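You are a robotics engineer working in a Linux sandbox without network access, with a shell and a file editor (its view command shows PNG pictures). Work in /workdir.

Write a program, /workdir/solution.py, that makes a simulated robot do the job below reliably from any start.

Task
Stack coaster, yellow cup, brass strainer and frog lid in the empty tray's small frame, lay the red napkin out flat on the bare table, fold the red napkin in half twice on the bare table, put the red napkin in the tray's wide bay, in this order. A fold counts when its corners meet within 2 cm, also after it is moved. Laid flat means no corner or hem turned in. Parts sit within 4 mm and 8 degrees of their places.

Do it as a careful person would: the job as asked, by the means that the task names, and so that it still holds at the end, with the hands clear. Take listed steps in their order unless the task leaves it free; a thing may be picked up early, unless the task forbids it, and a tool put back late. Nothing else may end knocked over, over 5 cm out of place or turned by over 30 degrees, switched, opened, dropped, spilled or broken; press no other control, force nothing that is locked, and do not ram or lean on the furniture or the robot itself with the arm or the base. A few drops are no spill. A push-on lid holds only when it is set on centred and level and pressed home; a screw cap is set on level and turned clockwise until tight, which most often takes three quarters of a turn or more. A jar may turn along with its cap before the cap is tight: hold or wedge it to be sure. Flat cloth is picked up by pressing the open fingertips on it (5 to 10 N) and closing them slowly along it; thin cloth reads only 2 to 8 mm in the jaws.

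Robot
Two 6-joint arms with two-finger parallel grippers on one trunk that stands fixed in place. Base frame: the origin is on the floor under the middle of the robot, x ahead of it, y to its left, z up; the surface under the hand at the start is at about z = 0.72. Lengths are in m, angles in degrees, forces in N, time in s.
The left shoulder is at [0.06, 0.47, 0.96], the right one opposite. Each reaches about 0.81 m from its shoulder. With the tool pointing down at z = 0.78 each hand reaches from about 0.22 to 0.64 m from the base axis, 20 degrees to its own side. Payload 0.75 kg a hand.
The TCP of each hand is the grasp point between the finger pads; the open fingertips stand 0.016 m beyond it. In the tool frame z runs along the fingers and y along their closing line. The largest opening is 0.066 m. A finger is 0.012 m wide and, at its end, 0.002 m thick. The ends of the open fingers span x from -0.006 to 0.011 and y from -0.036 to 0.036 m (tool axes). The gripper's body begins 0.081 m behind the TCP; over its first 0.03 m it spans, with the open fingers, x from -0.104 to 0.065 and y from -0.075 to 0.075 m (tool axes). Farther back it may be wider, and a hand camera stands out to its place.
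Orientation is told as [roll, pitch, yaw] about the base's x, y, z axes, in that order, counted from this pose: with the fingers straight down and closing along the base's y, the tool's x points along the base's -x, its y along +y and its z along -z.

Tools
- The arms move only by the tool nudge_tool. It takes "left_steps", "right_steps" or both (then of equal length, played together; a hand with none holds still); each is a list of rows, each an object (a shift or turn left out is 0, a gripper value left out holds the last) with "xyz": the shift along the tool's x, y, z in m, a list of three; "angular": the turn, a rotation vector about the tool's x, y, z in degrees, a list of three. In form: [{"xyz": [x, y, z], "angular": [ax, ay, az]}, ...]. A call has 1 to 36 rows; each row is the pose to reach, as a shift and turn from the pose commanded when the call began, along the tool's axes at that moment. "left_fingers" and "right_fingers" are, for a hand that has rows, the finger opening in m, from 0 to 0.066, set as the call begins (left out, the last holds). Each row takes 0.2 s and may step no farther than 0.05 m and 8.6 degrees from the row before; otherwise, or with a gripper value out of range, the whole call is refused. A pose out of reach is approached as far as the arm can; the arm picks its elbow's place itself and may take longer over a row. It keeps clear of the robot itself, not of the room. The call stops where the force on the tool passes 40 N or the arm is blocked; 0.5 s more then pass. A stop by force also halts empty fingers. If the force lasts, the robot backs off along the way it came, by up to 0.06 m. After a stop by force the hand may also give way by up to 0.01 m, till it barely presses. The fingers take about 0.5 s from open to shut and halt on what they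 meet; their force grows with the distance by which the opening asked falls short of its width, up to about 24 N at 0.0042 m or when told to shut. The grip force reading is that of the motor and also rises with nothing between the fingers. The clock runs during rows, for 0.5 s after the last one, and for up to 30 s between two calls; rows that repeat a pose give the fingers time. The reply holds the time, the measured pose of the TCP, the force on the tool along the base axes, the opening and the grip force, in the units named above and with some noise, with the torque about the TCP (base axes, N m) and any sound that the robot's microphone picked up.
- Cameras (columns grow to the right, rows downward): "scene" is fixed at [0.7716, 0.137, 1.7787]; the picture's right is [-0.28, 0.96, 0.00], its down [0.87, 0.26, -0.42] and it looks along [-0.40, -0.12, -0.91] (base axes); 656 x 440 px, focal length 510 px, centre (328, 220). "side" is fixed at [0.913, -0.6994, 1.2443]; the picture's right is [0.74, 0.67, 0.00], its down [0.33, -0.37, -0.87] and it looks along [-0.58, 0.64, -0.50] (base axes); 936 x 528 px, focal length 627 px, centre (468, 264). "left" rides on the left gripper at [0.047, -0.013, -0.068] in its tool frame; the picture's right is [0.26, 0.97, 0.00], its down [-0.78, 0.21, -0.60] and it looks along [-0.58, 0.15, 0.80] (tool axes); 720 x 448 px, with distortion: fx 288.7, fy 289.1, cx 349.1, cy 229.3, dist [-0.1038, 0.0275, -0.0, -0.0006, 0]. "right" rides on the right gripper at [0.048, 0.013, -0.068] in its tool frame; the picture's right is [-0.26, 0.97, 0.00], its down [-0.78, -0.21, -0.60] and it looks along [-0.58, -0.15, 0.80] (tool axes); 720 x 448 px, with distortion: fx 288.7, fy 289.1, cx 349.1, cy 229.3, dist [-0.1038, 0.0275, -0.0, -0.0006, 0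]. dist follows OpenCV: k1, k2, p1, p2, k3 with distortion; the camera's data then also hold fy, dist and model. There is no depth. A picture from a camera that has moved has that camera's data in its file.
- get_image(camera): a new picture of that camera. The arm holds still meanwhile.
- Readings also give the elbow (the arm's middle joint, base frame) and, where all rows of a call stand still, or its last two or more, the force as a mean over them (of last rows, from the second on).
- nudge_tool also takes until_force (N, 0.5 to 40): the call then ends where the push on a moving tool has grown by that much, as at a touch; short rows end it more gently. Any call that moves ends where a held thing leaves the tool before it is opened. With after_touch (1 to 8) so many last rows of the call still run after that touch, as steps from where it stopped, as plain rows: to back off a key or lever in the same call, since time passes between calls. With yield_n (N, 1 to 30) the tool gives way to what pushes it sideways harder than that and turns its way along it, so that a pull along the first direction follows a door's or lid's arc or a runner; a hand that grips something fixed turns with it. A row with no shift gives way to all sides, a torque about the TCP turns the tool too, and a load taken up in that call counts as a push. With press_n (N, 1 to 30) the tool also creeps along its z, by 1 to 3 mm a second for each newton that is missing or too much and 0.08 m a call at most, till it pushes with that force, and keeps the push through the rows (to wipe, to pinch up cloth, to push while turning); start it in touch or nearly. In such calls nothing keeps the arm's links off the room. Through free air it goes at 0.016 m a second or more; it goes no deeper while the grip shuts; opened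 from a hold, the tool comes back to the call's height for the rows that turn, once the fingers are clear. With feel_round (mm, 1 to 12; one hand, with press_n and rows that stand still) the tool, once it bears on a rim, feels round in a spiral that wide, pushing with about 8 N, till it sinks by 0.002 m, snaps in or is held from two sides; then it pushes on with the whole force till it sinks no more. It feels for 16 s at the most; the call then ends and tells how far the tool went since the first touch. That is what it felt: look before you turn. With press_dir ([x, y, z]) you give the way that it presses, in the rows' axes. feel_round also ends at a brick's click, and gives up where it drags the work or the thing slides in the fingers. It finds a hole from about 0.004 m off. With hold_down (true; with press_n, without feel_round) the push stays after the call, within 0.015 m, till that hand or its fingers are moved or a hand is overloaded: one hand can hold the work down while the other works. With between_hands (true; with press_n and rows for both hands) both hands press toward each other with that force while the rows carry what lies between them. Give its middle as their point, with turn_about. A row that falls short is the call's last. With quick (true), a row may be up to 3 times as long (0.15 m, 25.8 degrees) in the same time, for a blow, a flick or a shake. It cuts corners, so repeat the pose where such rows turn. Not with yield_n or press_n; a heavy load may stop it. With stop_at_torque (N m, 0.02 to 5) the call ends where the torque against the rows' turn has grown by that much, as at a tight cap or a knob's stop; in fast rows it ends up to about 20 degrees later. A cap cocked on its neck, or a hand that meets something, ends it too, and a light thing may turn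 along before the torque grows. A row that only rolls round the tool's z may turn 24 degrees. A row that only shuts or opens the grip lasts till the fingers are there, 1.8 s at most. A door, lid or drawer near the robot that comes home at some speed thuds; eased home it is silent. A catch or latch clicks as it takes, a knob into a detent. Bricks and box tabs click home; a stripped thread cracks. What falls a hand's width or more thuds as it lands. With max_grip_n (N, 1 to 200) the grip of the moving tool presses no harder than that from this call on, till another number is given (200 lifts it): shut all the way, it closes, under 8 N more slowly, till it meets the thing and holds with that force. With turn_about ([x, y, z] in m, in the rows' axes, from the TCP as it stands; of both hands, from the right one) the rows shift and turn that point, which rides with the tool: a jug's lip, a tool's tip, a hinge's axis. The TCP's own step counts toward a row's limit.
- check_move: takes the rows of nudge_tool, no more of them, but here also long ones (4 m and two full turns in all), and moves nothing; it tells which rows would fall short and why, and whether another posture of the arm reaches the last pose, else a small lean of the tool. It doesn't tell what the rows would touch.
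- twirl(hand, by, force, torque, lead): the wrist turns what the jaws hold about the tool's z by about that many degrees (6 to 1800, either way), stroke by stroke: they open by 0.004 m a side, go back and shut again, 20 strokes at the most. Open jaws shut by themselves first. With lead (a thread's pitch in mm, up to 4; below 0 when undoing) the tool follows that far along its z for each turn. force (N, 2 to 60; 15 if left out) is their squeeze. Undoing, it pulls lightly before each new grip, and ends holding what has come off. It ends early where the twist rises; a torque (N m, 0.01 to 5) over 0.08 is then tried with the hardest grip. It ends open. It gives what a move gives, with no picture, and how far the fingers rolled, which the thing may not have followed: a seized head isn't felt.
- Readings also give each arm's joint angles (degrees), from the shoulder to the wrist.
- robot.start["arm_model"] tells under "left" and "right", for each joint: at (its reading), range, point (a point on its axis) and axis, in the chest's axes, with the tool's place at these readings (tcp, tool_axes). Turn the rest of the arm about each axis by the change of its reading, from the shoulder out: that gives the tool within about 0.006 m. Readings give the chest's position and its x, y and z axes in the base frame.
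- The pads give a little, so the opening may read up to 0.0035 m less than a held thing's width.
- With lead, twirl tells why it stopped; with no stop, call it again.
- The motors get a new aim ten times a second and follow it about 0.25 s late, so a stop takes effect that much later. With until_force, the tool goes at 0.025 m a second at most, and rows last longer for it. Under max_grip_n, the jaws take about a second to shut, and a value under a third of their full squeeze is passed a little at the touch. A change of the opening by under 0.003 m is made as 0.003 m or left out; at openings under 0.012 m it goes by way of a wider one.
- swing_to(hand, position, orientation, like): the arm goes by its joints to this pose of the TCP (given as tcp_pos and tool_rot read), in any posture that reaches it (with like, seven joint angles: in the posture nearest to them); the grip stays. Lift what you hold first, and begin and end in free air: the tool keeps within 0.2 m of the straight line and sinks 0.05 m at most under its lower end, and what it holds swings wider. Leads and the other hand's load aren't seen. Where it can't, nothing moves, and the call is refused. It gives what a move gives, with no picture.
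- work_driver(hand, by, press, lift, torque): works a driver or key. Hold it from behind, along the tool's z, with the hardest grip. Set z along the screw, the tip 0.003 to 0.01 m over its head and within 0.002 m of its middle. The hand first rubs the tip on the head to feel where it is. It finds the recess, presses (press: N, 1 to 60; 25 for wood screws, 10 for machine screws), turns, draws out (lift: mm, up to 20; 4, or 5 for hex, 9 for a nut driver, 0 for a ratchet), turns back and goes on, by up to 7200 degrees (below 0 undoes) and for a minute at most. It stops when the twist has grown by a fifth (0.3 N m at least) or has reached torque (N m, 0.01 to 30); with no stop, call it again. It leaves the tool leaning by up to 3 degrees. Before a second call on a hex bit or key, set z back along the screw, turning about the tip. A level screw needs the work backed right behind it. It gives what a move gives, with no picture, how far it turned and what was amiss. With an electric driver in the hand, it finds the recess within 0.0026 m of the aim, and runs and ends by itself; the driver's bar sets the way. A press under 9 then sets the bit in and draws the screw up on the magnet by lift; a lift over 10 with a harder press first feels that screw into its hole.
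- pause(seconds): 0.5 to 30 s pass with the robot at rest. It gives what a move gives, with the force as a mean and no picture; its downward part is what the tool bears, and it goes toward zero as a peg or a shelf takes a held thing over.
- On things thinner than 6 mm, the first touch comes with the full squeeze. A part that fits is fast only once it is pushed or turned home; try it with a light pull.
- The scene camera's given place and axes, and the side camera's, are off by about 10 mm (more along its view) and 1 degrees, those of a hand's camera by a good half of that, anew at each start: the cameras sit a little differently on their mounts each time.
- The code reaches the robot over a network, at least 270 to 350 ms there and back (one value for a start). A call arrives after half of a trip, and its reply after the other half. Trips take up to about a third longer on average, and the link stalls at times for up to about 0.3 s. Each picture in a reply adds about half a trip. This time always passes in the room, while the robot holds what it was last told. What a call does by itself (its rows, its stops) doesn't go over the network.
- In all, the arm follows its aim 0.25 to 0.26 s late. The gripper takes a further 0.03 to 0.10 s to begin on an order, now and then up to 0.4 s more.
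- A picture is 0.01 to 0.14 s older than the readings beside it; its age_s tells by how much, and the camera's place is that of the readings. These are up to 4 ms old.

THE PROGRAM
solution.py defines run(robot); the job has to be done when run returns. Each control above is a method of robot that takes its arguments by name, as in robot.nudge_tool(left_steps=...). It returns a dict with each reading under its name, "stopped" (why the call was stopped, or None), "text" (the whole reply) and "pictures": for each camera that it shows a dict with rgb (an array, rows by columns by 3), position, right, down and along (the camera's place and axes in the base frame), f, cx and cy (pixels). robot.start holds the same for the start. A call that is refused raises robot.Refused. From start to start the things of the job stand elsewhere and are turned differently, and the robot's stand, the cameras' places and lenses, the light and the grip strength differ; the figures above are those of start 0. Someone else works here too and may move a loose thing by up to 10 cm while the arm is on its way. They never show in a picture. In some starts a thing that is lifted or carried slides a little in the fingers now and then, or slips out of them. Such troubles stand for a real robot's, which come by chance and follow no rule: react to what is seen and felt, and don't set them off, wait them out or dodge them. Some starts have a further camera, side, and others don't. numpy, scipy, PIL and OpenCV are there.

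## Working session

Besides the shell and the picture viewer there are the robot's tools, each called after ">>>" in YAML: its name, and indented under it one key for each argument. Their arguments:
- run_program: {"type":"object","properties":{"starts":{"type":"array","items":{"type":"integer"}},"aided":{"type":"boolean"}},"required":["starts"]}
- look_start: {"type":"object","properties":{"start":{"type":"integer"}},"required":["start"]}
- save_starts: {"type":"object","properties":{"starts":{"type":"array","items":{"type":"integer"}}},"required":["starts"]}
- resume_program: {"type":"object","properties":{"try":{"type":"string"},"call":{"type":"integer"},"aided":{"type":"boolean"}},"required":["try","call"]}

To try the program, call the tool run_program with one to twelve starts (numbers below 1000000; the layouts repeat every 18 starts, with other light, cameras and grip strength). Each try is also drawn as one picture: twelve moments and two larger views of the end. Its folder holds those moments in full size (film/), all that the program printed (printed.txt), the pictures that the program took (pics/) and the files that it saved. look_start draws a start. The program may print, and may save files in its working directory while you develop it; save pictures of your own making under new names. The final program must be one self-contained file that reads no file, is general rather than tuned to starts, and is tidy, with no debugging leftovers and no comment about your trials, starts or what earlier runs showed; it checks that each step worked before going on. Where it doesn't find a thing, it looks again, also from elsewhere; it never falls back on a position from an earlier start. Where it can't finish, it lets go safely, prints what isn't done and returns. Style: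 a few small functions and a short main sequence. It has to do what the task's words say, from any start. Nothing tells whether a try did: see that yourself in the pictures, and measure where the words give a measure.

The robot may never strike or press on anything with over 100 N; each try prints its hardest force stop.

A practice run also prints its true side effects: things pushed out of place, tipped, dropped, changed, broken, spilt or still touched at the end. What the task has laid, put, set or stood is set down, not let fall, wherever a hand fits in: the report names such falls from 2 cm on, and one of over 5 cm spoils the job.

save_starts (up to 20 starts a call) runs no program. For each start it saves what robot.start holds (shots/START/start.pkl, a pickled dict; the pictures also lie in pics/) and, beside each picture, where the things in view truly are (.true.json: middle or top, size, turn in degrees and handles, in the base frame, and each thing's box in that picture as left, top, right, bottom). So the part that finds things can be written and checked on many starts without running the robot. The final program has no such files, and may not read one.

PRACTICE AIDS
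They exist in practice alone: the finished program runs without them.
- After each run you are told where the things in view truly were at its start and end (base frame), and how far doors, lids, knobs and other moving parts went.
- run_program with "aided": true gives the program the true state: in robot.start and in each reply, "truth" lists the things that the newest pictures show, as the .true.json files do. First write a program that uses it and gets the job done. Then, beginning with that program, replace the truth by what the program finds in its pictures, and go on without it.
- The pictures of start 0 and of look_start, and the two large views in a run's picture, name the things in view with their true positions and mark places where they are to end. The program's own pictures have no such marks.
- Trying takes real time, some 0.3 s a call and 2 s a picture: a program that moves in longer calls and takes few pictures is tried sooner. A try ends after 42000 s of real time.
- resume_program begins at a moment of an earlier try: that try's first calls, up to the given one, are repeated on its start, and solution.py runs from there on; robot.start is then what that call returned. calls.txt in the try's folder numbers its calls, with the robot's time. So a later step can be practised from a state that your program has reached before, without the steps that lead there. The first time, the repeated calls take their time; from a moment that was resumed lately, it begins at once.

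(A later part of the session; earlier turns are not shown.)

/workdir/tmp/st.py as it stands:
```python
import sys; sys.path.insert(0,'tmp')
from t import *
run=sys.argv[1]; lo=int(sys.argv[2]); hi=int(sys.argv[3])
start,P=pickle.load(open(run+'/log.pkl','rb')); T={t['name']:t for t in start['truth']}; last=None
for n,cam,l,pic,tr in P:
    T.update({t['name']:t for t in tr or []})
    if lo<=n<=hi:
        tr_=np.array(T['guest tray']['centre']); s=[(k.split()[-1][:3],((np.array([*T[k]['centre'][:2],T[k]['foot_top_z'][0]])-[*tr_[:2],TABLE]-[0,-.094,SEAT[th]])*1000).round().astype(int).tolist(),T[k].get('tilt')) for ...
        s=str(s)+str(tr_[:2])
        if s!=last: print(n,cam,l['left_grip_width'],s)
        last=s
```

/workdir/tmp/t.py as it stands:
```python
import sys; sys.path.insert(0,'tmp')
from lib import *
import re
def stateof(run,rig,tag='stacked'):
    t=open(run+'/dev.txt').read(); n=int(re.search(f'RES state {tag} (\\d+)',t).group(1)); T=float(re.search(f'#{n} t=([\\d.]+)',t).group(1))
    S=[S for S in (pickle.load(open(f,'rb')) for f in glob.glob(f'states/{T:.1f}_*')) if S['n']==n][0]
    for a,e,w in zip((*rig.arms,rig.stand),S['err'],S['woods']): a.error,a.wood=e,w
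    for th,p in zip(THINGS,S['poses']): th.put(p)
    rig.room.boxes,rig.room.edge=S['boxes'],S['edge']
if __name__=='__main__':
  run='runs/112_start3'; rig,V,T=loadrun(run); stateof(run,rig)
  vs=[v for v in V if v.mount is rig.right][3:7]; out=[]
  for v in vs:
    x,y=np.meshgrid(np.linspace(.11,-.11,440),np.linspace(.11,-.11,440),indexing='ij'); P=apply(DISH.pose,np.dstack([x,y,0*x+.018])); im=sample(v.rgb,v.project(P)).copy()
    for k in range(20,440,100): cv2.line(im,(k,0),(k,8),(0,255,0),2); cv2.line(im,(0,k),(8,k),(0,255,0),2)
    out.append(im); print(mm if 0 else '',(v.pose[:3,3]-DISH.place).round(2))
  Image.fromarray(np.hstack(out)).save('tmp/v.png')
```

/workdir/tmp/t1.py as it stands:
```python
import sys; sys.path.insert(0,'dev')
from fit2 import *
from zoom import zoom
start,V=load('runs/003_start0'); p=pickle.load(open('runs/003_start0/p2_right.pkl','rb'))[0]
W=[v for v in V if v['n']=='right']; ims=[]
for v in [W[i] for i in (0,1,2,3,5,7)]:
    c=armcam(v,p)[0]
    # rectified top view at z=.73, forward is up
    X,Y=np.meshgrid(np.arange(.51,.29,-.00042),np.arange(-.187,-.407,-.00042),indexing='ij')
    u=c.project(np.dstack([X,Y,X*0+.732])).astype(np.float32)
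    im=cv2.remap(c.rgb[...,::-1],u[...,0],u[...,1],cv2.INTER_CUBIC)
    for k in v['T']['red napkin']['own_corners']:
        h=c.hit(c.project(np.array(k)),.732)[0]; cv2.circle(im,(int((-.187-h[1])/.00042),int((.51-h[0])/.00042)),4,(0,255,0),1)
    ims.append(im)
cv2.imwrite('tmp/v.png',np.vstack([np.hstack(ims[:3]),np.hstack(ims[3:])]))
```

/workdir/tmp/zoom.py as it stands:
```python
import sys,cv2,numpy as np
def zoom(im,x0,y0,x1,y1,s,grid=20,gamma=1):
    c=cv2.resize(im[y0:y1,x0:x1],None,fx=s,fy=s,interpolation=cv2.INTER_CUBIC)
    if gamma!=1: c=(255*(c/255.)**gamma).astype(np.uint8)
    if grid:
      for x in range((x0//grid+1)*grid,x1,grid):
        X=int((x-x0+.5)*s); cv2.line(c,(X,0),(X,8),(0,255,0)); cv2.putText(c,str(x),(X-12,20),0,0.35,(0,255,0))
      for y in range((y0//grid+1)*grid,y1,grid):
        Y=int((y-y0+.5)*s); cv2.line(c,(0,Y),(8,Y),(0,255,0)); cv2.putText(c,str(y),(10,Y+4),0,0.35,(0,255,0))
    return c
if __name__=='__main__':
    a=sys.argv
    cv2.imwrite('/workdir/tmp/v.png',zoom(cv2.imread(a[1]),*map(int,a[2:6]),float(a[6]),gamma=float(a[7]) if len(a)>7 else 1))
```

View /workdir/tmp/v.png

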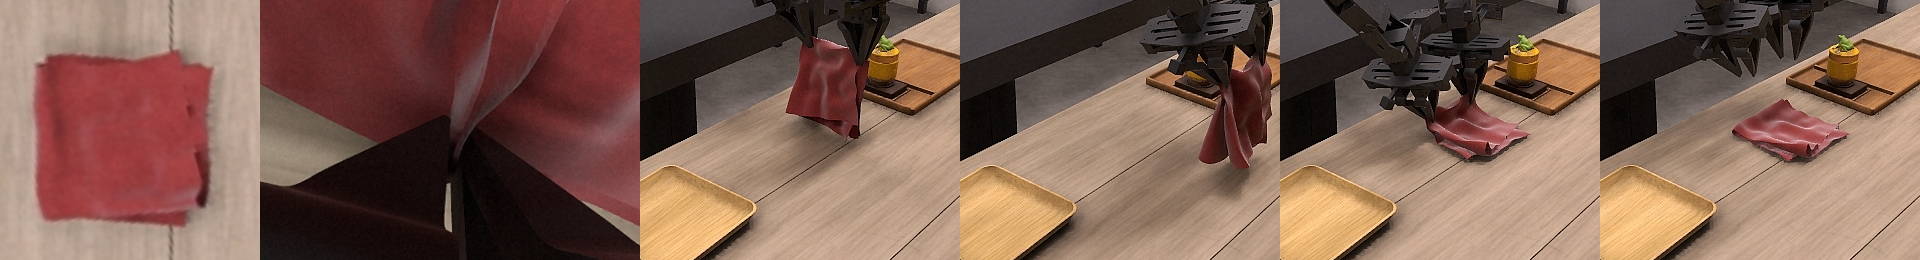

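```bash
cd /workdir && cat > lg.sh <<'E'
#!/bin/sh
# lg.sh RUN FROM TO : calls between two patterns
sed -n "/$2/,/$3/p" /workdir/runs/$1/dev.txt | sed "s/, 'press_dir': \[[^]]*\]//; s/\['left_mean.*//; s/ rt=[0-9]*//; s/'left_fingers'/lf/; s/'right_fingers'/rf/" | grep -v "^   ease" | cut -c1-230
E
chmod +x lg.sh; ./lg.sh 137_start0 "RES grips .15" "RES pinch1"
```

```text
RES grips [15 15] [0, 248]
#180 t=346.2 10 {'max_grip_n': 200, lf: 0.04, rf: 0.04} l:[0.4113, 0.1057, 0.7818][-1.4, -16.1, -84.6] F[0.9, -0.2, 1.9] w0.04 r:[0.4255, -0.1217, 0.7862][0.1, -16.9, 87.7] F[1.6, 0.6, 3.3] w0.0397  
   miss l [-5.3  0.3 -1.6]
   miss r [-0.2  3.4  1.9]
#181 t=347.2 1 {} l:[0.4186, 0.1055, 0.7747][-1.5, -16.4, -83.7] F[-5.6, 4.7, 3.6] w0.04  
   miss l [ 1.9 -0.   1.3]
#182 t=348.9 4 {} l:[0.419, 0.103, 0.7449][-1.1, -16.8, -83.7] F[-1.1, 1.5, 3.8] w0.04  
   miss l [ 2.  -3.   1.5]
#183 t=350.4 3 {'press_n': 8} l:[0.4212, 0.0998, 0.7429][-0.9, -17.4, -83.4] F[-6.6, 6.3, 13.4] w0.0402  
#184 t=351.6 2 {} l:[0.4061, 0.1173, 0.7611][-2.6, -15.0, -83.8] F[6.8, -6.2, -5.8] w0.04  
   miss l [ -6.7   5.8 -12.4]
#185 t=353.1 3 {} l:[0.4151, 0.1108, 0.747][-1.5, -16.6, -84.1] F[-4.8, 3.8, 2.8] w0.04  
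   miss l [ 2.1 -1.5  3.5]
#186 t=354.5 3 {'press_n': 8} l:[0.4175, 0.1088, 0.7426][-1.2, -17.1, -83.8] F[-5.6, 5.3, 11.5] w0.0402  
#187 t=355.6 1 {} r:[0.4251, -0.1262, 0.7729][0.4, -17.0, 87.2] F[2.2, 1.7, 3.4] w0.0397  
   miss r [-0.9 -0.7 -1.4]
#188 t=357.3 4 {} r:[0.4262, -0.1264, 0.7447][0.2, -17.0, 87.1] F[-6.9, -5.1, 4.0] w0.0397  
   miss r [-0.1 -0.3  0.4]
#189 t=358.8 3 {'press_n': 8} r:[0.4298, -0.1235, 0.741][-0.3, -17.6, 87.0] F[-6.4, -4.6, 11.3] w0.04  
#190 t=360.0 2 {} r:[0.4205, -0.1306, 0.7649][0.9, -16.6, 87.0] F[6.8, 5.5, -5.1] w0.0397  
   miss r [-2.1 -2.2 -9.3]
#191 t=361.5 3 {} r:[0.4229, -0.1295, 0.7484][0.3, -16.8, 87.3] F[-6.4, -5.2, 4.2] w0.0397  
   miss r [ 0.1 -0.6  4.1]
#192 t=363.0 3 {'press_n': 8} r:[0.4249, -0.1275, 0.7411][0.0, -17.1, 87.4] F[-6.7, -5.4, 8.2] w0.0397  
#193 t=364.2 2 {} r:[0.4211, -0.1294, 0.7684][0.5, -16.7, 87.3] F[7.5, 6.4, -6.1] w0.0397  
   miss r [-2.8 -2.2 -5.9]
#194 t=365.9 4 {} r:[0.4248, -0.1269, 0.7476][-0.1, -16.8, 87.3] F[-5.7, -5.5, 2.4] w0.0397  
   miss r [0.7 0.7 3.3]
#195 t=367.4 3 {'press_n': 8} r:[0.4261, -0.1248, 0.7412][-0.3, -17.1, 86.9] F[-6.1, -6.1, 8.1] w0.04  
RES landed [([1, 2, 0], 'hd-87 t16>-85'), ([-1, 0, 3], 'hd-267 t15>91')]
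#196 t=369.2 2 {'press_n': 8, lf: 0.02} l:[0.4197, 0.1061, 0.7429][-0.7, -17.5, -83.8] F[-3.1, 2.6, 10.4] w0.0184  
#197 t=371.1 2 {'press_n': 8, rf: 0.02} r:[0.4281, -0.1222, 0.7413][-0.5, -17.7, 86.9] F[-4.8, -4.3, 11.7] w0.02  
#198 t=376.9 1 {'press_n': 8, lf: 0.0} l:[0.4203, 0.1058, 0.7429][-0.8, -17.7, -83.7] F[-2.7, 1.8, 10.6] w0.0022  
#199 t=378.6 1 {'press_n': 8, rf: 0.0} r:[0.4288, -0.1207, 0.7411][-0.8, -17.8, 87.2] F[-6.1, -5.3, 12.7] w0.0019  
#200 pic {'camera': 'side'}
RES pinch1 [0.0022, 0.0019] [[-130, 29], [109, 47], [-118, -31], [121, -12]]
```

```bash
cd /workdir && ls && wc -l src/*.py dev/*.py && cat build.sh && cat dev/t1.py
```

```text
__pycache__
bak
build.sh
dev
lg.sh
pics
r.sh
res.sh
runs
shots
show.sh
solution.py
src
start0
states
tmp
v2.sh
v3.sh
   100 src/a_base.py
    90 src/b1_room.py
   254 src/b2_robot.py
   270 src/c_vision.py
   156 src/d_survey.py
   206 src/e_stack.py
   115 src/f_cloth.py
   107 src/g_lay.py
   253 src/h_fold.py
    20 dev/cam.py
    17 dev/col.py
   102 dev/fit0.py
    58 dev/fit1.py
    72 dev/fit2.py
    21 dev/fric.py
   139 dev/hooks.py
    28 dev/kin.py
    63 dev/log1.py
    28 dev/sfm.py
    38 dev/st.py
   125 dev/t1.py
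    22 dev/x1.py
    12 dev/x10.py
    33 dev/x11.py
    14 dev/x12.py
    75 dev/x13.py
    22 dev/x14.py
    11 dev/x15.py
    18 dev/x2.py
    14 dev/x20.py
     7 dev/x3.py
    13 dev/x4.py
    21 dev/x5.py
   116 dev/x6.py
    79 dev/x7.py
    19 dev/x8.py
    38 dev/x9.py
  2776 total
#!/bin/sh
# usage: build.sh [dev main]; without argument: the final program
cd /workdir
if [ -n "$1" ]; then cat src/*.py dev/hooks.py "$@" > solution.py; else cat src/*.py > solution.py; fi
python3 -m py_compile solution.py && wc -l solution.py
# ---- tent folds (dev)
def rims_at(rig, corners, yaws):
    """The napkin's rim as seen from over each corner by the hand on that side."""
    rims = [None] * 4
    for pair in ((0, 1), (3, 2)):
        rig.travel({arm: aimed(at_height(corners[k], 0), yaw, 0, .09) for arm, k, yaw in zip(rig.arms, pair, yaws)}, over=.07, grip=.06)
        for arm, k in zip(rig.arms, pair):
            outline = Outline(rig.look(arm), .6 * corners[k] + .4 * corners.mean(0), .14)
            rims[k] = outline.rim[outline.real]
    return rims

def side_middle(corners, rims, a, b, bias):
    """The point of the rim that lies halfway between two corners."""
    along = unit((corners[b] - corners[a]) * [1, 1, 0])
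    out = np.cross(along, UP); out = out * np.sign(out @ (corners[a] - corners.mean(0)))
    near = [rims[k][norm((rims[k] - corners[k])[:, :2]) < .045] for k in (a, b)]
    if not all(map(len, near)): raise Trouble("the napkin is not where it was laid")
    ends = [rim[np.argmax(rim @ (way * along + .3 * out))] for rim, way in zip(near, (-1, 1))]
    middle = np.mean(ends, 0) + along * bias
    rim = np.vstack([rims[a], rims[b]]) - middle
    rim = rim[(np.abs(rim @ along) < .03) & (np.abs(rim @ out) < .035)]
    if len(rim) < 30: raise Trouble("the napkin is not where it was laid")
    c = tc(False); loc_ = lambda p: mm([(p - middle) @ along, (p - middle) @ out])
    log('RES ends', a, b, [loc_(e) for e in ends], sorted(loc_(p) + mm([p[2] - TABLE]) for p in c if abs((p - middle) @ out) < .06), 'rim', mm([np.median(rim @ out)]), len(rim))
    return at_height(middle + out * np.median(rim @ out), .002)

def edge_pose(point, yaw, lean):
    """A hand with the lowest part of its fingertips on a point."""
    return hand_pose(point, yaw, lean) @ frame(position=[-.0025 - .0085 * np.clip(lean / 8, -1, 1), 0, 0])

def line_grips(rig, points, yaws, width, like=(15, -15)):
    leans = np.arange(-50, 51, 5); pairs = np.array(np.meshgrid(*[np.arange(len(leans))] * 2)).reshape(2, -1)
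    poses = {arm: np.array([edge_pose(point, yaw, lean) for lean in leans])[pick] for arm, point, yaw, pick in zip(rig.arms, points, yaws, pairs)}
    strain = rig.room.strain(poses, {arm: width for arm in rig.arms}).max(1)
    best = np.argmin(((leans[pairs].T - like) ** 2).sum(1) / 1e6 + strain)
    log('RES grips', leans[pairs[:, best]], mm([strain[best], norm(points[0] - points[1])]))
    return {arm: poses[arm][best] for arm in poses}

def pinch_sides(rig, goals, width, force=8):
    rig.travel(lifted(goals, .04), over=.06, grip=width, max_grip_n=200, give=RIDGE)
    P['f'] = force
    for arm in goals:
        land(rig, arm, goals[arm])
    log('RES landed', [(mm((arm.tip - g[:3, 3]) @ g[:3, :3]), show(arm.pose)) for arm, g in goals.items()])
    for w in [w for w in (.04, .02) if w < width - .005] + [0]:
        for arm in goals:
            rig.press(arm, force, 2 if w else 1, grip=w)
    return has_cloth(*goals)

RIDGE = (0.001, 20, 6, 3)
def carried(held, place, yaw, tilt):
    left, right = (pose[:3, 3] for pose in held.values())
    start = level(at_height((left + right) / 2, 0), heading(left - right) - 90)
    moved = {arm: level(place, yaw) @ np.linalg.inv(start) @ pose for arm, pose in held.items()}
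    return {arm: nudged(pose, np.r_[0, 0, 0, -toward(yaw + 90) * np.radians(tilt)]) for arm, pose in moved.items()}

def draw_down(rig, end, yaw, way, pull, dbg=None):
    apart = unit(rig.left.tip - rig.right.tip) * pull
    held = {arm: shifted(arm.pose, apart * sign) for arm, sign in zip(rig.arms, (1, -1))}
    rig.steer(lifted(held, .03), speed=0.08, give=RIDGE)
    rig.steer(lifted(held, way[0][1] - .005), speed=0.08, give=RIDGE)
    if dbg: dbg('up')
    st = [carried(held, end + toward(yaw) * a + UP * h, yaw, t) for a, h, t in way]
    turn_ = wrap(yaw - heading(held[rig.left][:3, 3] - held[rig.right][:3, 3]) + 90)
    mid0 = (rig.left.tip + rig.right.tip) / 2; mid1 = end + toward(yaw) * way[0][0] + UP * way[0][1]
    rig.steer(*[carried(held, mid0 + (mid1 - mid0) * s ** 2, yaw - turn_ * (1 - s), way[0][2] * s) for s in (.25, .5, .75, 1)], speed=0.1, give=RIDGE)
    if dbg: dbg('over')
    rig.steer(*st[1:], speed=0.06, give=RIDGE)
    if dbg: dbg('down')
    rig.stay(rig.arms, grip=P.get('rel', .025))
    rig.steer({arm: shifted(arm.pose, UP * .03 - toward(yaw) * .012) for arm in rig.arms}, speed=0.05)
    rig.steer(lifted(now(rig.arms), .05), give=FREE)
WAY = [(.21, .15, 10), (.21, .125, 10), (.16, .095, 10), (.11, .08, 15), (.055, .055, 25), (0, .02, 35)]
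WAY2 = [(.19, .14, 15), (.19, .115, 15), (.145, .088, 15), (.10, .072, 15), (.05, .05, 20), (0, .02, 25)]
def dbgf(rig, o):
    def dbg(n):
        c = tc(); fr = level(at_height((rig.left.tip + rig.right.tip) / 2, 0), heading(rig.left.tip - rig.right.tip) - 90)
        log('RES ', n, mm([norm(rig.left.tip - rig.right.tip)]), mm(apply(np.linalg.inv(fr), c[o])), [show(a.pose) for a in rig.arms], [a.width for a in rig.arms])
    return dbg if P.get('dbg') else None

def tent1(rig, corners):
    yaw = heading(corners[2] + corners[3] - corners[0] - corners[1])
    rims = rims_at(rig, corners, (yaw - 90, yaw + 90))
    c = tc(False); o = HAS['o1'] = [nearest(c, corners[k]) for k in (0, 3, 1, 2)]
    points = [side_middle(corners, rims, a, b, bias) for a, b, bias in ((0, 3, P.get('bl', .001)), (1, 2, P.get('br', .005)))]
    line = heading(points[0] - points[1]); inset = toward(line) * P.get('in1', .012)
    goals = line_grips(rig, [points[0] - inset, points[1] + inset], (line - 180, line), .04, (15, 15))
    if not pinch_sides(rig, goals, P.get('w1', .04)): raise Trouble('pinch1')
    c = tc(); log('RES pinch1', [a.width for a in rig.arms], [mm((c[i] - a.tip) @ level([0, 0, 0], line - 90)[:3, :2]) for i, a in zip(o, (rig.left, rig.left, rig.right, rig.right))])
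    yaw = P.get('phi', 0); end = at_height([max(rig.room.edge + .025, P.get('x1', .33)), P.get('y1', .045)], 0)
    draw_down(rig, end, yaw, P.get('way1', WAY), P.get('pull1', .007), dbgf(rig, o) if P.get('dbg') == 1 else None)
    c = tc(); R3 = level([0, 0, 0], yaw)[:3, :3]
    log('RES F1 T-B left', mm((c[o[1]] - c[o[0]]) @ R3), 'right', mm((c[o[3]] - c[o[2]]) @ R3), 'B', mm((c[o[0]] - end) @ R3), mm((c[o[2]] - end) @ R3))
    return apply(level(end, yaw), [[-.012, .135, 0], [-.012, -.135, 0], [.122, -.135, 0], [.122, .135, 0]])

def iron(rig, corners):
    rims = rims_at(rig, corners, (0, 0)); mid = side_middle(corners, rims, 0, 1, 0); along = unit(corners[0] - corners[1]); yaw = heading(along) - 90
    for d in P.get('irons', (.1, .045)):
        goals = {arm: edge_pose(mid + along * d * sign + toward(yaw) * P.get('ironin', .005), yaw, 15) for arm, sign in zip(rig.arms, (1, -1))}
        for G in ([goals] if d > .09 else [{a: g} for a, g in goals.items()]):
            if len(G) == 1:
                other = [a for a in rig.arms if a not in G][0]; rig.steer({other: edge_pose(mid + along * .15 * (1 if other is rig.left else -1) + UP * .05, yaw, 15)})
            rig.steer(lifted(G, .035), give=LEVEL, grip=.045)
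            rig.steer(G, give=LEVEL, speed=0.04, free=False)
            for arm in G: rig.press(arm, 10, 4)
            rig.steer(lifted(G, .045))

def tent2(rig, corners):
    yaw = heading(corners[0] - corners[1]) - 90; o = HAS['o1']
    rims = rims_at(rig, corners, (yaw, yaw))
    crease, hem_ = (side_middle(corners, rims, a, b, bias) for a, b, bias in ((1, 0, P.get('bc', 0)), (2, 3, P.get('bo', 0))))
    line = heading(hem_ - crease); far_left = corners.mean(0)[1] > 0
    points = [hem_ - toward(line) * P.get('in', .022), crease + toward(line) * P.get('inc', .008)]; k = 1 if far_left else -1
    goals = line_grips(rig, points[::k], (line, line), .064, (-15, 20)[::k]); O, C = rig.arms[::k]
    if not pinch_sides(rig, goals, P.get('w2', .064), P.get('f2', 10)): raise Trouble('pinch2')
    rig.look(O); c = tc(); log('RES pinch2', O.width, C.width, [mm((c[i] - O.tip) @ level([0, 0, 0], line)[:3, :3]) for i in o])
    end = at_height([max(rig.room.edge + .03, P.get('x2', .36)), P.get('y2', .05) * k], 0)
    draw_down(rig, end, 0, P.get('way2', WAY2), P.get('pull2', 0), dbgf(rig, o))
    c = tc(); log('RES F2', wide(c), mm(c[o] - at_height(c.mean(0), 0)), mm(c.mean(0) - end))
    park(rig); top(rig.look(), Strip(c.mean(0) - [.2, 0, 0], 0, k))
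    return end, k
TOPS=[]
def top(view,st,h=.003):
    a,c=np.meshgrid(np.arange(.03,.25,.0006),np.arange(.05,-.17,-.0006)); pts=st.origin+a[...,None]*st.along+c[...,None]*st.across+UP*h
    im=sample(view.rgb,view.project(pts)).copy(); TOPS.append(im); cv2.imwrite(f'top{len(TOPS)}.png',im[...,::-1])
```

```bash
cd /workdir && cat dev/x20.py && cat dev/st.py && cat dev/hooks.py && cat dev/q.txt
```

```text
def run(robot):
    P.update(popq()); R,rig,tag,X=begin(robot,P.get('force')); STOP=P.get('stop'); HAS['o1']=X.get('o1')
    try:
        if tag=='laid':
            X['strip']=tent1(rig,X['corners']); X['o1']=HAS['o1']; tag='t1'; save(rig,tag,**X)
        if tag=='t1' and STOP!=tag:
            if 'strip' not in X: X['strip']=apply(level(X['end']), [[-.012, .135, 0], [-.012, -.135, 0], [.122, -.135, 0], [.122, .135, 0]])
            if P.get('iron',1): iron(rig,X['strip']); save(rig,'ironed',**X)
            tag='ironed'
        if tag=='ironed' and STOP!=tag:
            X['packet']=tent2(rig,X['strip']); tag='t2'; save(rig,tag,**X)
    except Trouble as e: log('RES Trouble',e); tc()
    except Exception: log('RES Error',traceback.format_exc()[-600:])
    dump(R)
# ---- states and cloth logging
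def skey(r): return f"/workdir/states/{r['t']:.1f}_{r['left_joint angles'][0]:.0f}_{r['right_joint angles'][1]:.0f}.pkl"
def save(rig,tag,**extra):
    R=SPY[0]; rig.stay(rig.arms); M=(*rig.arms,rig.stand)
    pickle.dump(dict(err=[a.error for a in M],poses=[th.pose for th in THINGS],boxes=rig.room.boxes,edge=rig.room.edge,woods=[a.wood for a in M],model=R.start['arm_model'],n=R.n,tag=tag,extra=extra,floor=[a.floor for a in rig.arms],play=[a.play for a in rig.arms],sent=[a.sent for a in rig.arms]),open(skey(R.last),'wb'))
    log('RES state',tag,R.n)
def begin(robot,force=None):
    R=Spy(robot); SPY.append(R)
    if R.start['t']<1: return R,Rig(R),None,{}
    import glob
    key=lambda f:np.array([float(x) for x in f.split('/')[-1][:-4].split('_')])
    fs=sorted(glob.glob('/workdir/states/*.pkl'),key=lambda f:np.abs(key(f)-key(skey(R.start))).sum())
    if force: fs=glob.glob(f'/workdir/states/{force}*.pkl')
    log('state file',fs[0],skey(R.start))
    S=pickle.load(open(fs[0],'rb')); R.start=dict(R.start); R.start['arm_model']=S['model']; rig=Rig(R); R.n=S['n']
    for a,e,w in zip((*rig.arms,rig.stand),S['err'],S['woods']): a.error,a.wood=e,w
    for th,p in zip(THINGS,S['poses']): th.put(p)
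    for a,p,s in zip(rig.arms,S.get('play',[]),S.get('sent',[])):
        if not force: a.play,a.sent=p,s
    for a,f in zip(rig.arms,S.get('floor',[])): a.floor=f
    rig.room.boxes,rig.room.edge=S['boxes'],S['edge']
    return R,rig,S['tag'],S['extra']
HAS={}
def tc(pic=True):
    """true corners in the model's frame"""
    R=SPY[0]
    if pic:
        if HAS.get('side',True):
            try: R.get_image(camera='side')
            except Exception: HAS['side']=False; R.n-=0
        if not HAS.get('side',True): R.get_image(camera='scene')
    if 'red napkin' not in R.T: return np.zeros((4,3))
    g=(TRAY.place-tfoot(TRAY))*[1,1,0]
    return np.array(R.T['red napkin']['own_corners'])+np.nan_to_num(g)
def tn(): t=SPY[0].T.get('red napkin',{}); return t.get('lies_open'),t.get('top_z')
def sloc(st,v): v=np.asarray(v); return mm([v@st.along,v@st.across,v[2]])
def nearest(c,p): return int(np.argmin(norm((c-p)[:,:2])))
def wide(c): return int(max(norm(a-b) for a in c for b in c)*1000)
# ---- dev hooks
import re, pickle, os, time, builtins, traceback
np.set_printoptions(precision=4,suppress=True,linewidth=200)
T0=time.time(); LOGF=open('dev.txt','w')
def log(*a):
    print(*a,file=LOGF); LOGF.flush()
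class Spy:
    def __init__(s,robot):
        s.r=robot; s.start=robot.start; s.Refused=robot.Refused; s.n=0; s.T={}; s.last=robot.start; s.see(robot.start); s.pics=[]
    def see(s,r):
        for t in r.get('truth',[]) or []: s.T[t['name']]=t
    def nudge_tool(s,**k):
        s.n+=1; r=s.r.nudge_tool(**k); s.see(r); s.last=r
        hs=[h for h in ('left','right') if h+'_steps' in k]
        log(f"#{s.n} t={r['t']} rt={time.time()-T0:.0f}",len(k[hs[0]+'_steps']),{a:b for a,b in k.items() if 'steps' not in a},*[f"{h[0]}:{r[h+'_tcp_pos']}{r[h+'_tool_rot']} F{r[h+'_force']} w{r[h+'_grip_width']}" for h in hs],r['stopped'] or '',[l for l in r['text'].split('\n') if not re.match(r't:|(left|right)_(tcp_pos|tool_rot|force|torque|grip_width|grip_force|joint angles|elbow):|chest |stops so|\w+ joints allow',l)] or '')
        return r
    def get_image(s,**k):
        s.n+=1; r=s.r.get_image(**k); s.see(r); log(f'#{s.n} pic',k)
        s.pics.append((s.n,k['camera'],{a:b for a,b in s.last.items() if a not in('pictures','arm_model')},{a:b for a,b in r['pictures'][k['camera']].items() if a!='rgb'},r.get('truth')))
        return r
    def __getattr__(s,a):
        def f(**k):
            s.n+=1; r=getattr(s.r,a)(**k); log(f'#{s.n}',a,r['text'][:300] if a=='check_move' else ''); return r
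        return f
def load_cal(rig,run):
    for arm in rig.arms:
        p=pickle.load(open(f'/workdir/{run}/p2_{arm.side}.pkl','rb'))[0]
        arm.error=np.r_[p[:6],p[18:21],p[6:12]]
        arm.error[4]+=p[16]*0.0
def nap(R,*cams):
    for c in cams or ['scene']: R.get_image(camera=c)
    t=R.T['red napkin']; log('NAP',t['own_corners'],t['lies_open'],t['top_z']); return np.array(t['own_corners'])
JL=[]
_move=Rig.move
def _spy_move(self,*st,**k):
    pre={a:(a.joints.copy(),a.play.copy()) for a in st[0]}; ok=_move(self,*st,**k)
    for a,g in st[-1].items():
        log('   miss',a.side[0],((a.tip-g[:3,3])*1000).round(1))
    return ok
Rig.move=_spy_move
def devrig(robot,run='runs/003_start0',start=0):
    R=Spy(robot)
    if 'arm_model' not in R.start:
        log('no arm model'); R.start=dict(R.start); R.start['arm_model']=pickle.load(open(f'/workdir/shots/{start}/start.pkl','rb'))['arm_model']
    rig=Rig(R)
    if run: load_cal(rig,run)
    import glob,json
    T={t['name']:t for f in glob.glob(f'/workdir/shots/{start}/pics/*.true.json') for t in json.load(open(f))['things']}
    t=np.array(T['guest tray']['centre']); d=T['bamboo dish']; room=rig.room
    room.put('tray',t,[.095,.14,.008]); room.put('stack',[t[0],t[1]-.0915,.775],[.026,.026,.055])
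    room.put('dish',d['centre'],[.086,.086,.011],d['yaw']); room.put('crate',[t[0]+.115+.2,t[1]+.04+.2,.875],[.2,.2,.155])
    return R,rig
def diag(c,i):
    d=unit(unit((c[i-1]-c[i])*[1,1,0])+unit((c[(i+1)%4]-c[i])*[1,1,0])); return d
def sides(c): return (norm((c-np.roll(c,-1,0))[:,:2])*1000).round(), (norm((c-np.roll(c,2,0))[:2,:2])*1000).round()
def hview(R,arm): return View(R.get_image(camera=arm.side)['pictures'][arm.side],arm)
def redpts(v,h=.002):
    t=v.tints-v.mount.wood; m=((t[...,0]-t[...,1]>.3)&(v.rgb[...,0]>50)&(t[...,1]<.05)).astype(np.uint8); m=cv2.morphologyEx(m,cv2.MORPH_OPEN,np.ones((3,3)))
    cs=cv2.findContours(m,cv2.RETR_EXTERNAL,cv2.CHAIN_APPROX_NONE)[0]
    return v.ground(max(cs,key=cv2.contourArea)[:,0],h)
def popq():
    L=open('/workdir/dev/q.txt').read().strip().split('\n'); open('/workdir/dev/q.txt','w').write('\n'.join(L[1:])+'\n'); log('RES Q',L[0]); return eval(L[0])
EDGE=.011; FLOOR={'left':.0005,'right':.005}
def cpose(p,yaw,lean):
    g=hand_pose(np.zeros(3),yaw,lean); return shifted(g,np.array(p)-apply(g,[EDGE,0,0]))
def spose(a,corner,yaw,lean,bite,z=0):
    for le in np.arange(lean,61,2.):
        inn=min(.017,.003/np.tan(np.radians(max(le,1))))
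        g=cpose(at_height(np.array([corner[0],corner[1],0])+toward(yaw)*(bite-inn),FLOOR[a.side]+z),yaw,le)
        if norm(apply(g,[0,0,-.216])-a.shoulder)<.572: return g
    log('RES FAR',a.side,corner,yaw,z); return g
def up(G,z): return {a:shifted(g,UP*z) for a,g in G.items()}
def dsweep(R,rig,G,w=.05,press=6,pic=False,**k):
    rig.move(up(G,.06),up(G,.02),grip=w); rig.move(up(G,-.001),speed=.05,free=False)
    for a,g in G.items():
        d0=(a.tip-g[:3,3])*1000
        rig.press(a,press,3); d1=(a.tip-g[:3,3])*1000
        if pic: R.get_image(camera=a.side)
        rig.press(a,press,2,0)
        log('RES sweep',a.side,d0.round(),d1.round(),((a.tip-g[:3,3])*1000).round(),'w',a.width)
        if pic: R.get_image(camera=a.side)
    return all(a.width>.0006 for a in G)
def pair(rig,mid,psi,half,z,lean,bite=.023,spread=45):
    """poses that put the held corners at mid +- half across heading psi"""
    mid=np.array([mid[0],mid[1],0]); le=lean if np.ndim(lean) else (lean,lean)
    return {a:spose(a,mid+s*half*toward(psi+90),psi-s*spread,l,bite,z) for a,s,l in zip(rig.arms,(1,-1),le)}
def seecorner(R,a,guess,yaw,h=.004,r=.05):
    P=redpts(hview(R,a),h); P=P[norm((P-guess)[:,:2])<r]; p=P[np.argmin(P@toward(yaw))]; log('RES see',a.side,((p-guess)*1000).round()[:2]); return p
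def scenepts(R):
    return redpts(View(R.get_image(camera='scene')['pictures']['scene'],Stand()))
def span(rig): return norm(rig.left.tip-rig.right.tip)
def rpose(a,p,yaw,lean):
    """nearest pose in reach"""
    best=None
    for dy in (0,10,-10,20,-20,30,-30,40,-40):
        for le in np.arange(lean,50,3.):
            g=hand_pose(p,yaw+dy,le)
            if norm(apply(g,[0,0,-.216])-a.shoulder)<.57:
                cost=abs(dy)+1.2*(le-lean)
                if best is None or cost<best[0]: best=(cost,g)
                break
    if best is None: log('RES FAR',a.side,p); return g
    return best[1]
def tips(rig,mid,psi,half,z,lean,spread=45):
    return {a:rpose(a,at_height(np.array([*mid[:2],0])+s*half*toward(psi+90),z+FLOOR[a.side]),psi-s*spread,lean) for a,s in zip(rig.arms,(1,-1))}
def spread4(c): return (max(norm(a-b) for a in c for b in c)*1000).round(), ((c-c.mean(0))*1000).round().tolist()
def tilted(tip,yaw,to,tilt):
    """heading yaw, fingers tilted toward heading `to`"""
    return frame(turn(-toward(to+90)*np.radians(tilt))@hand_pose(tip,yaw)[:3,:3],tip)
def mm(v): return (np.asarray(v)*1000).round().astype(int).tolist()
def loc(v,psi): return mm(np.asarray(v)@level([0,0,0],psi)[:3,:3])
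def show(P):
    z=P[:3,2]; return f"hd{heading(P[:3,1])-90:.0f} t{np.degrees(np.arccos(min(1,-z[2]))):.0f}>{heading(z):.0f}"
_ease=Rig.ease
def _spy_ease(self,st,*a,**k):
    e,w=_ease(self,st,*a,**k); log('RES STRAIN' if w>.003 else '   ease',round(w*1000,1),[show(p) for p in e[-1].values()]); return e,w
Rig.ease=_spy_ease
def rolled(a,low,h,tilt,w,cam=1):
    """lower fingertip at low, pointing toward heading h"""
    v=toward(h)*np.cos(np.radians(tilt))+UP*np.sin(np.radians(tilt))
    return tilted(np.array(low)+v*(w/2+.002),h+90*cam,h,tilt)
NAMES={'guest tray':TRAY,'bamboo dish':DISH,'wooden coaster':COASTER,'yellow guest cup':CUP,'brass strainer':STRAINER,'frog lid':LID}

TN={v:k for k,v in NAMES.items()}; SPY=[]
def tfoot(th):
    t=SPY[0].T.get(TN[th]); return np.array([*t['centre'][:2],t['foot_top_z'][0]]) if t else np.full(3,np.nan)
def trel(th):
    """true foot relative to the true seat"""
    t=SPY[0].T.get(TN[th]); return mm(tfoot(th)-tfoot(TRAY)-[0,-.094,SEAT[th]]),t.get('tilt'),round(wrap(t['yaw']+90,180),1) if th is COASTER else ''
def wrapfn(name,after):
    f=globals()[name]
    def g(*a,**k):
        try: r=f(*a,**k)
        except Trouble as e: log('RES',name,'Trouble',e); raise
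        try: after(r,*a,**k)
        except Exception: log('RES hookerr',traceback.format_exc()[-300:])
        return r
    globals()[name]=g
def dump(R): pickle.dump(({k:v for k,v in R.start.items() if k!='pictures'},R.pics),open('log.pkl','wb'))
```

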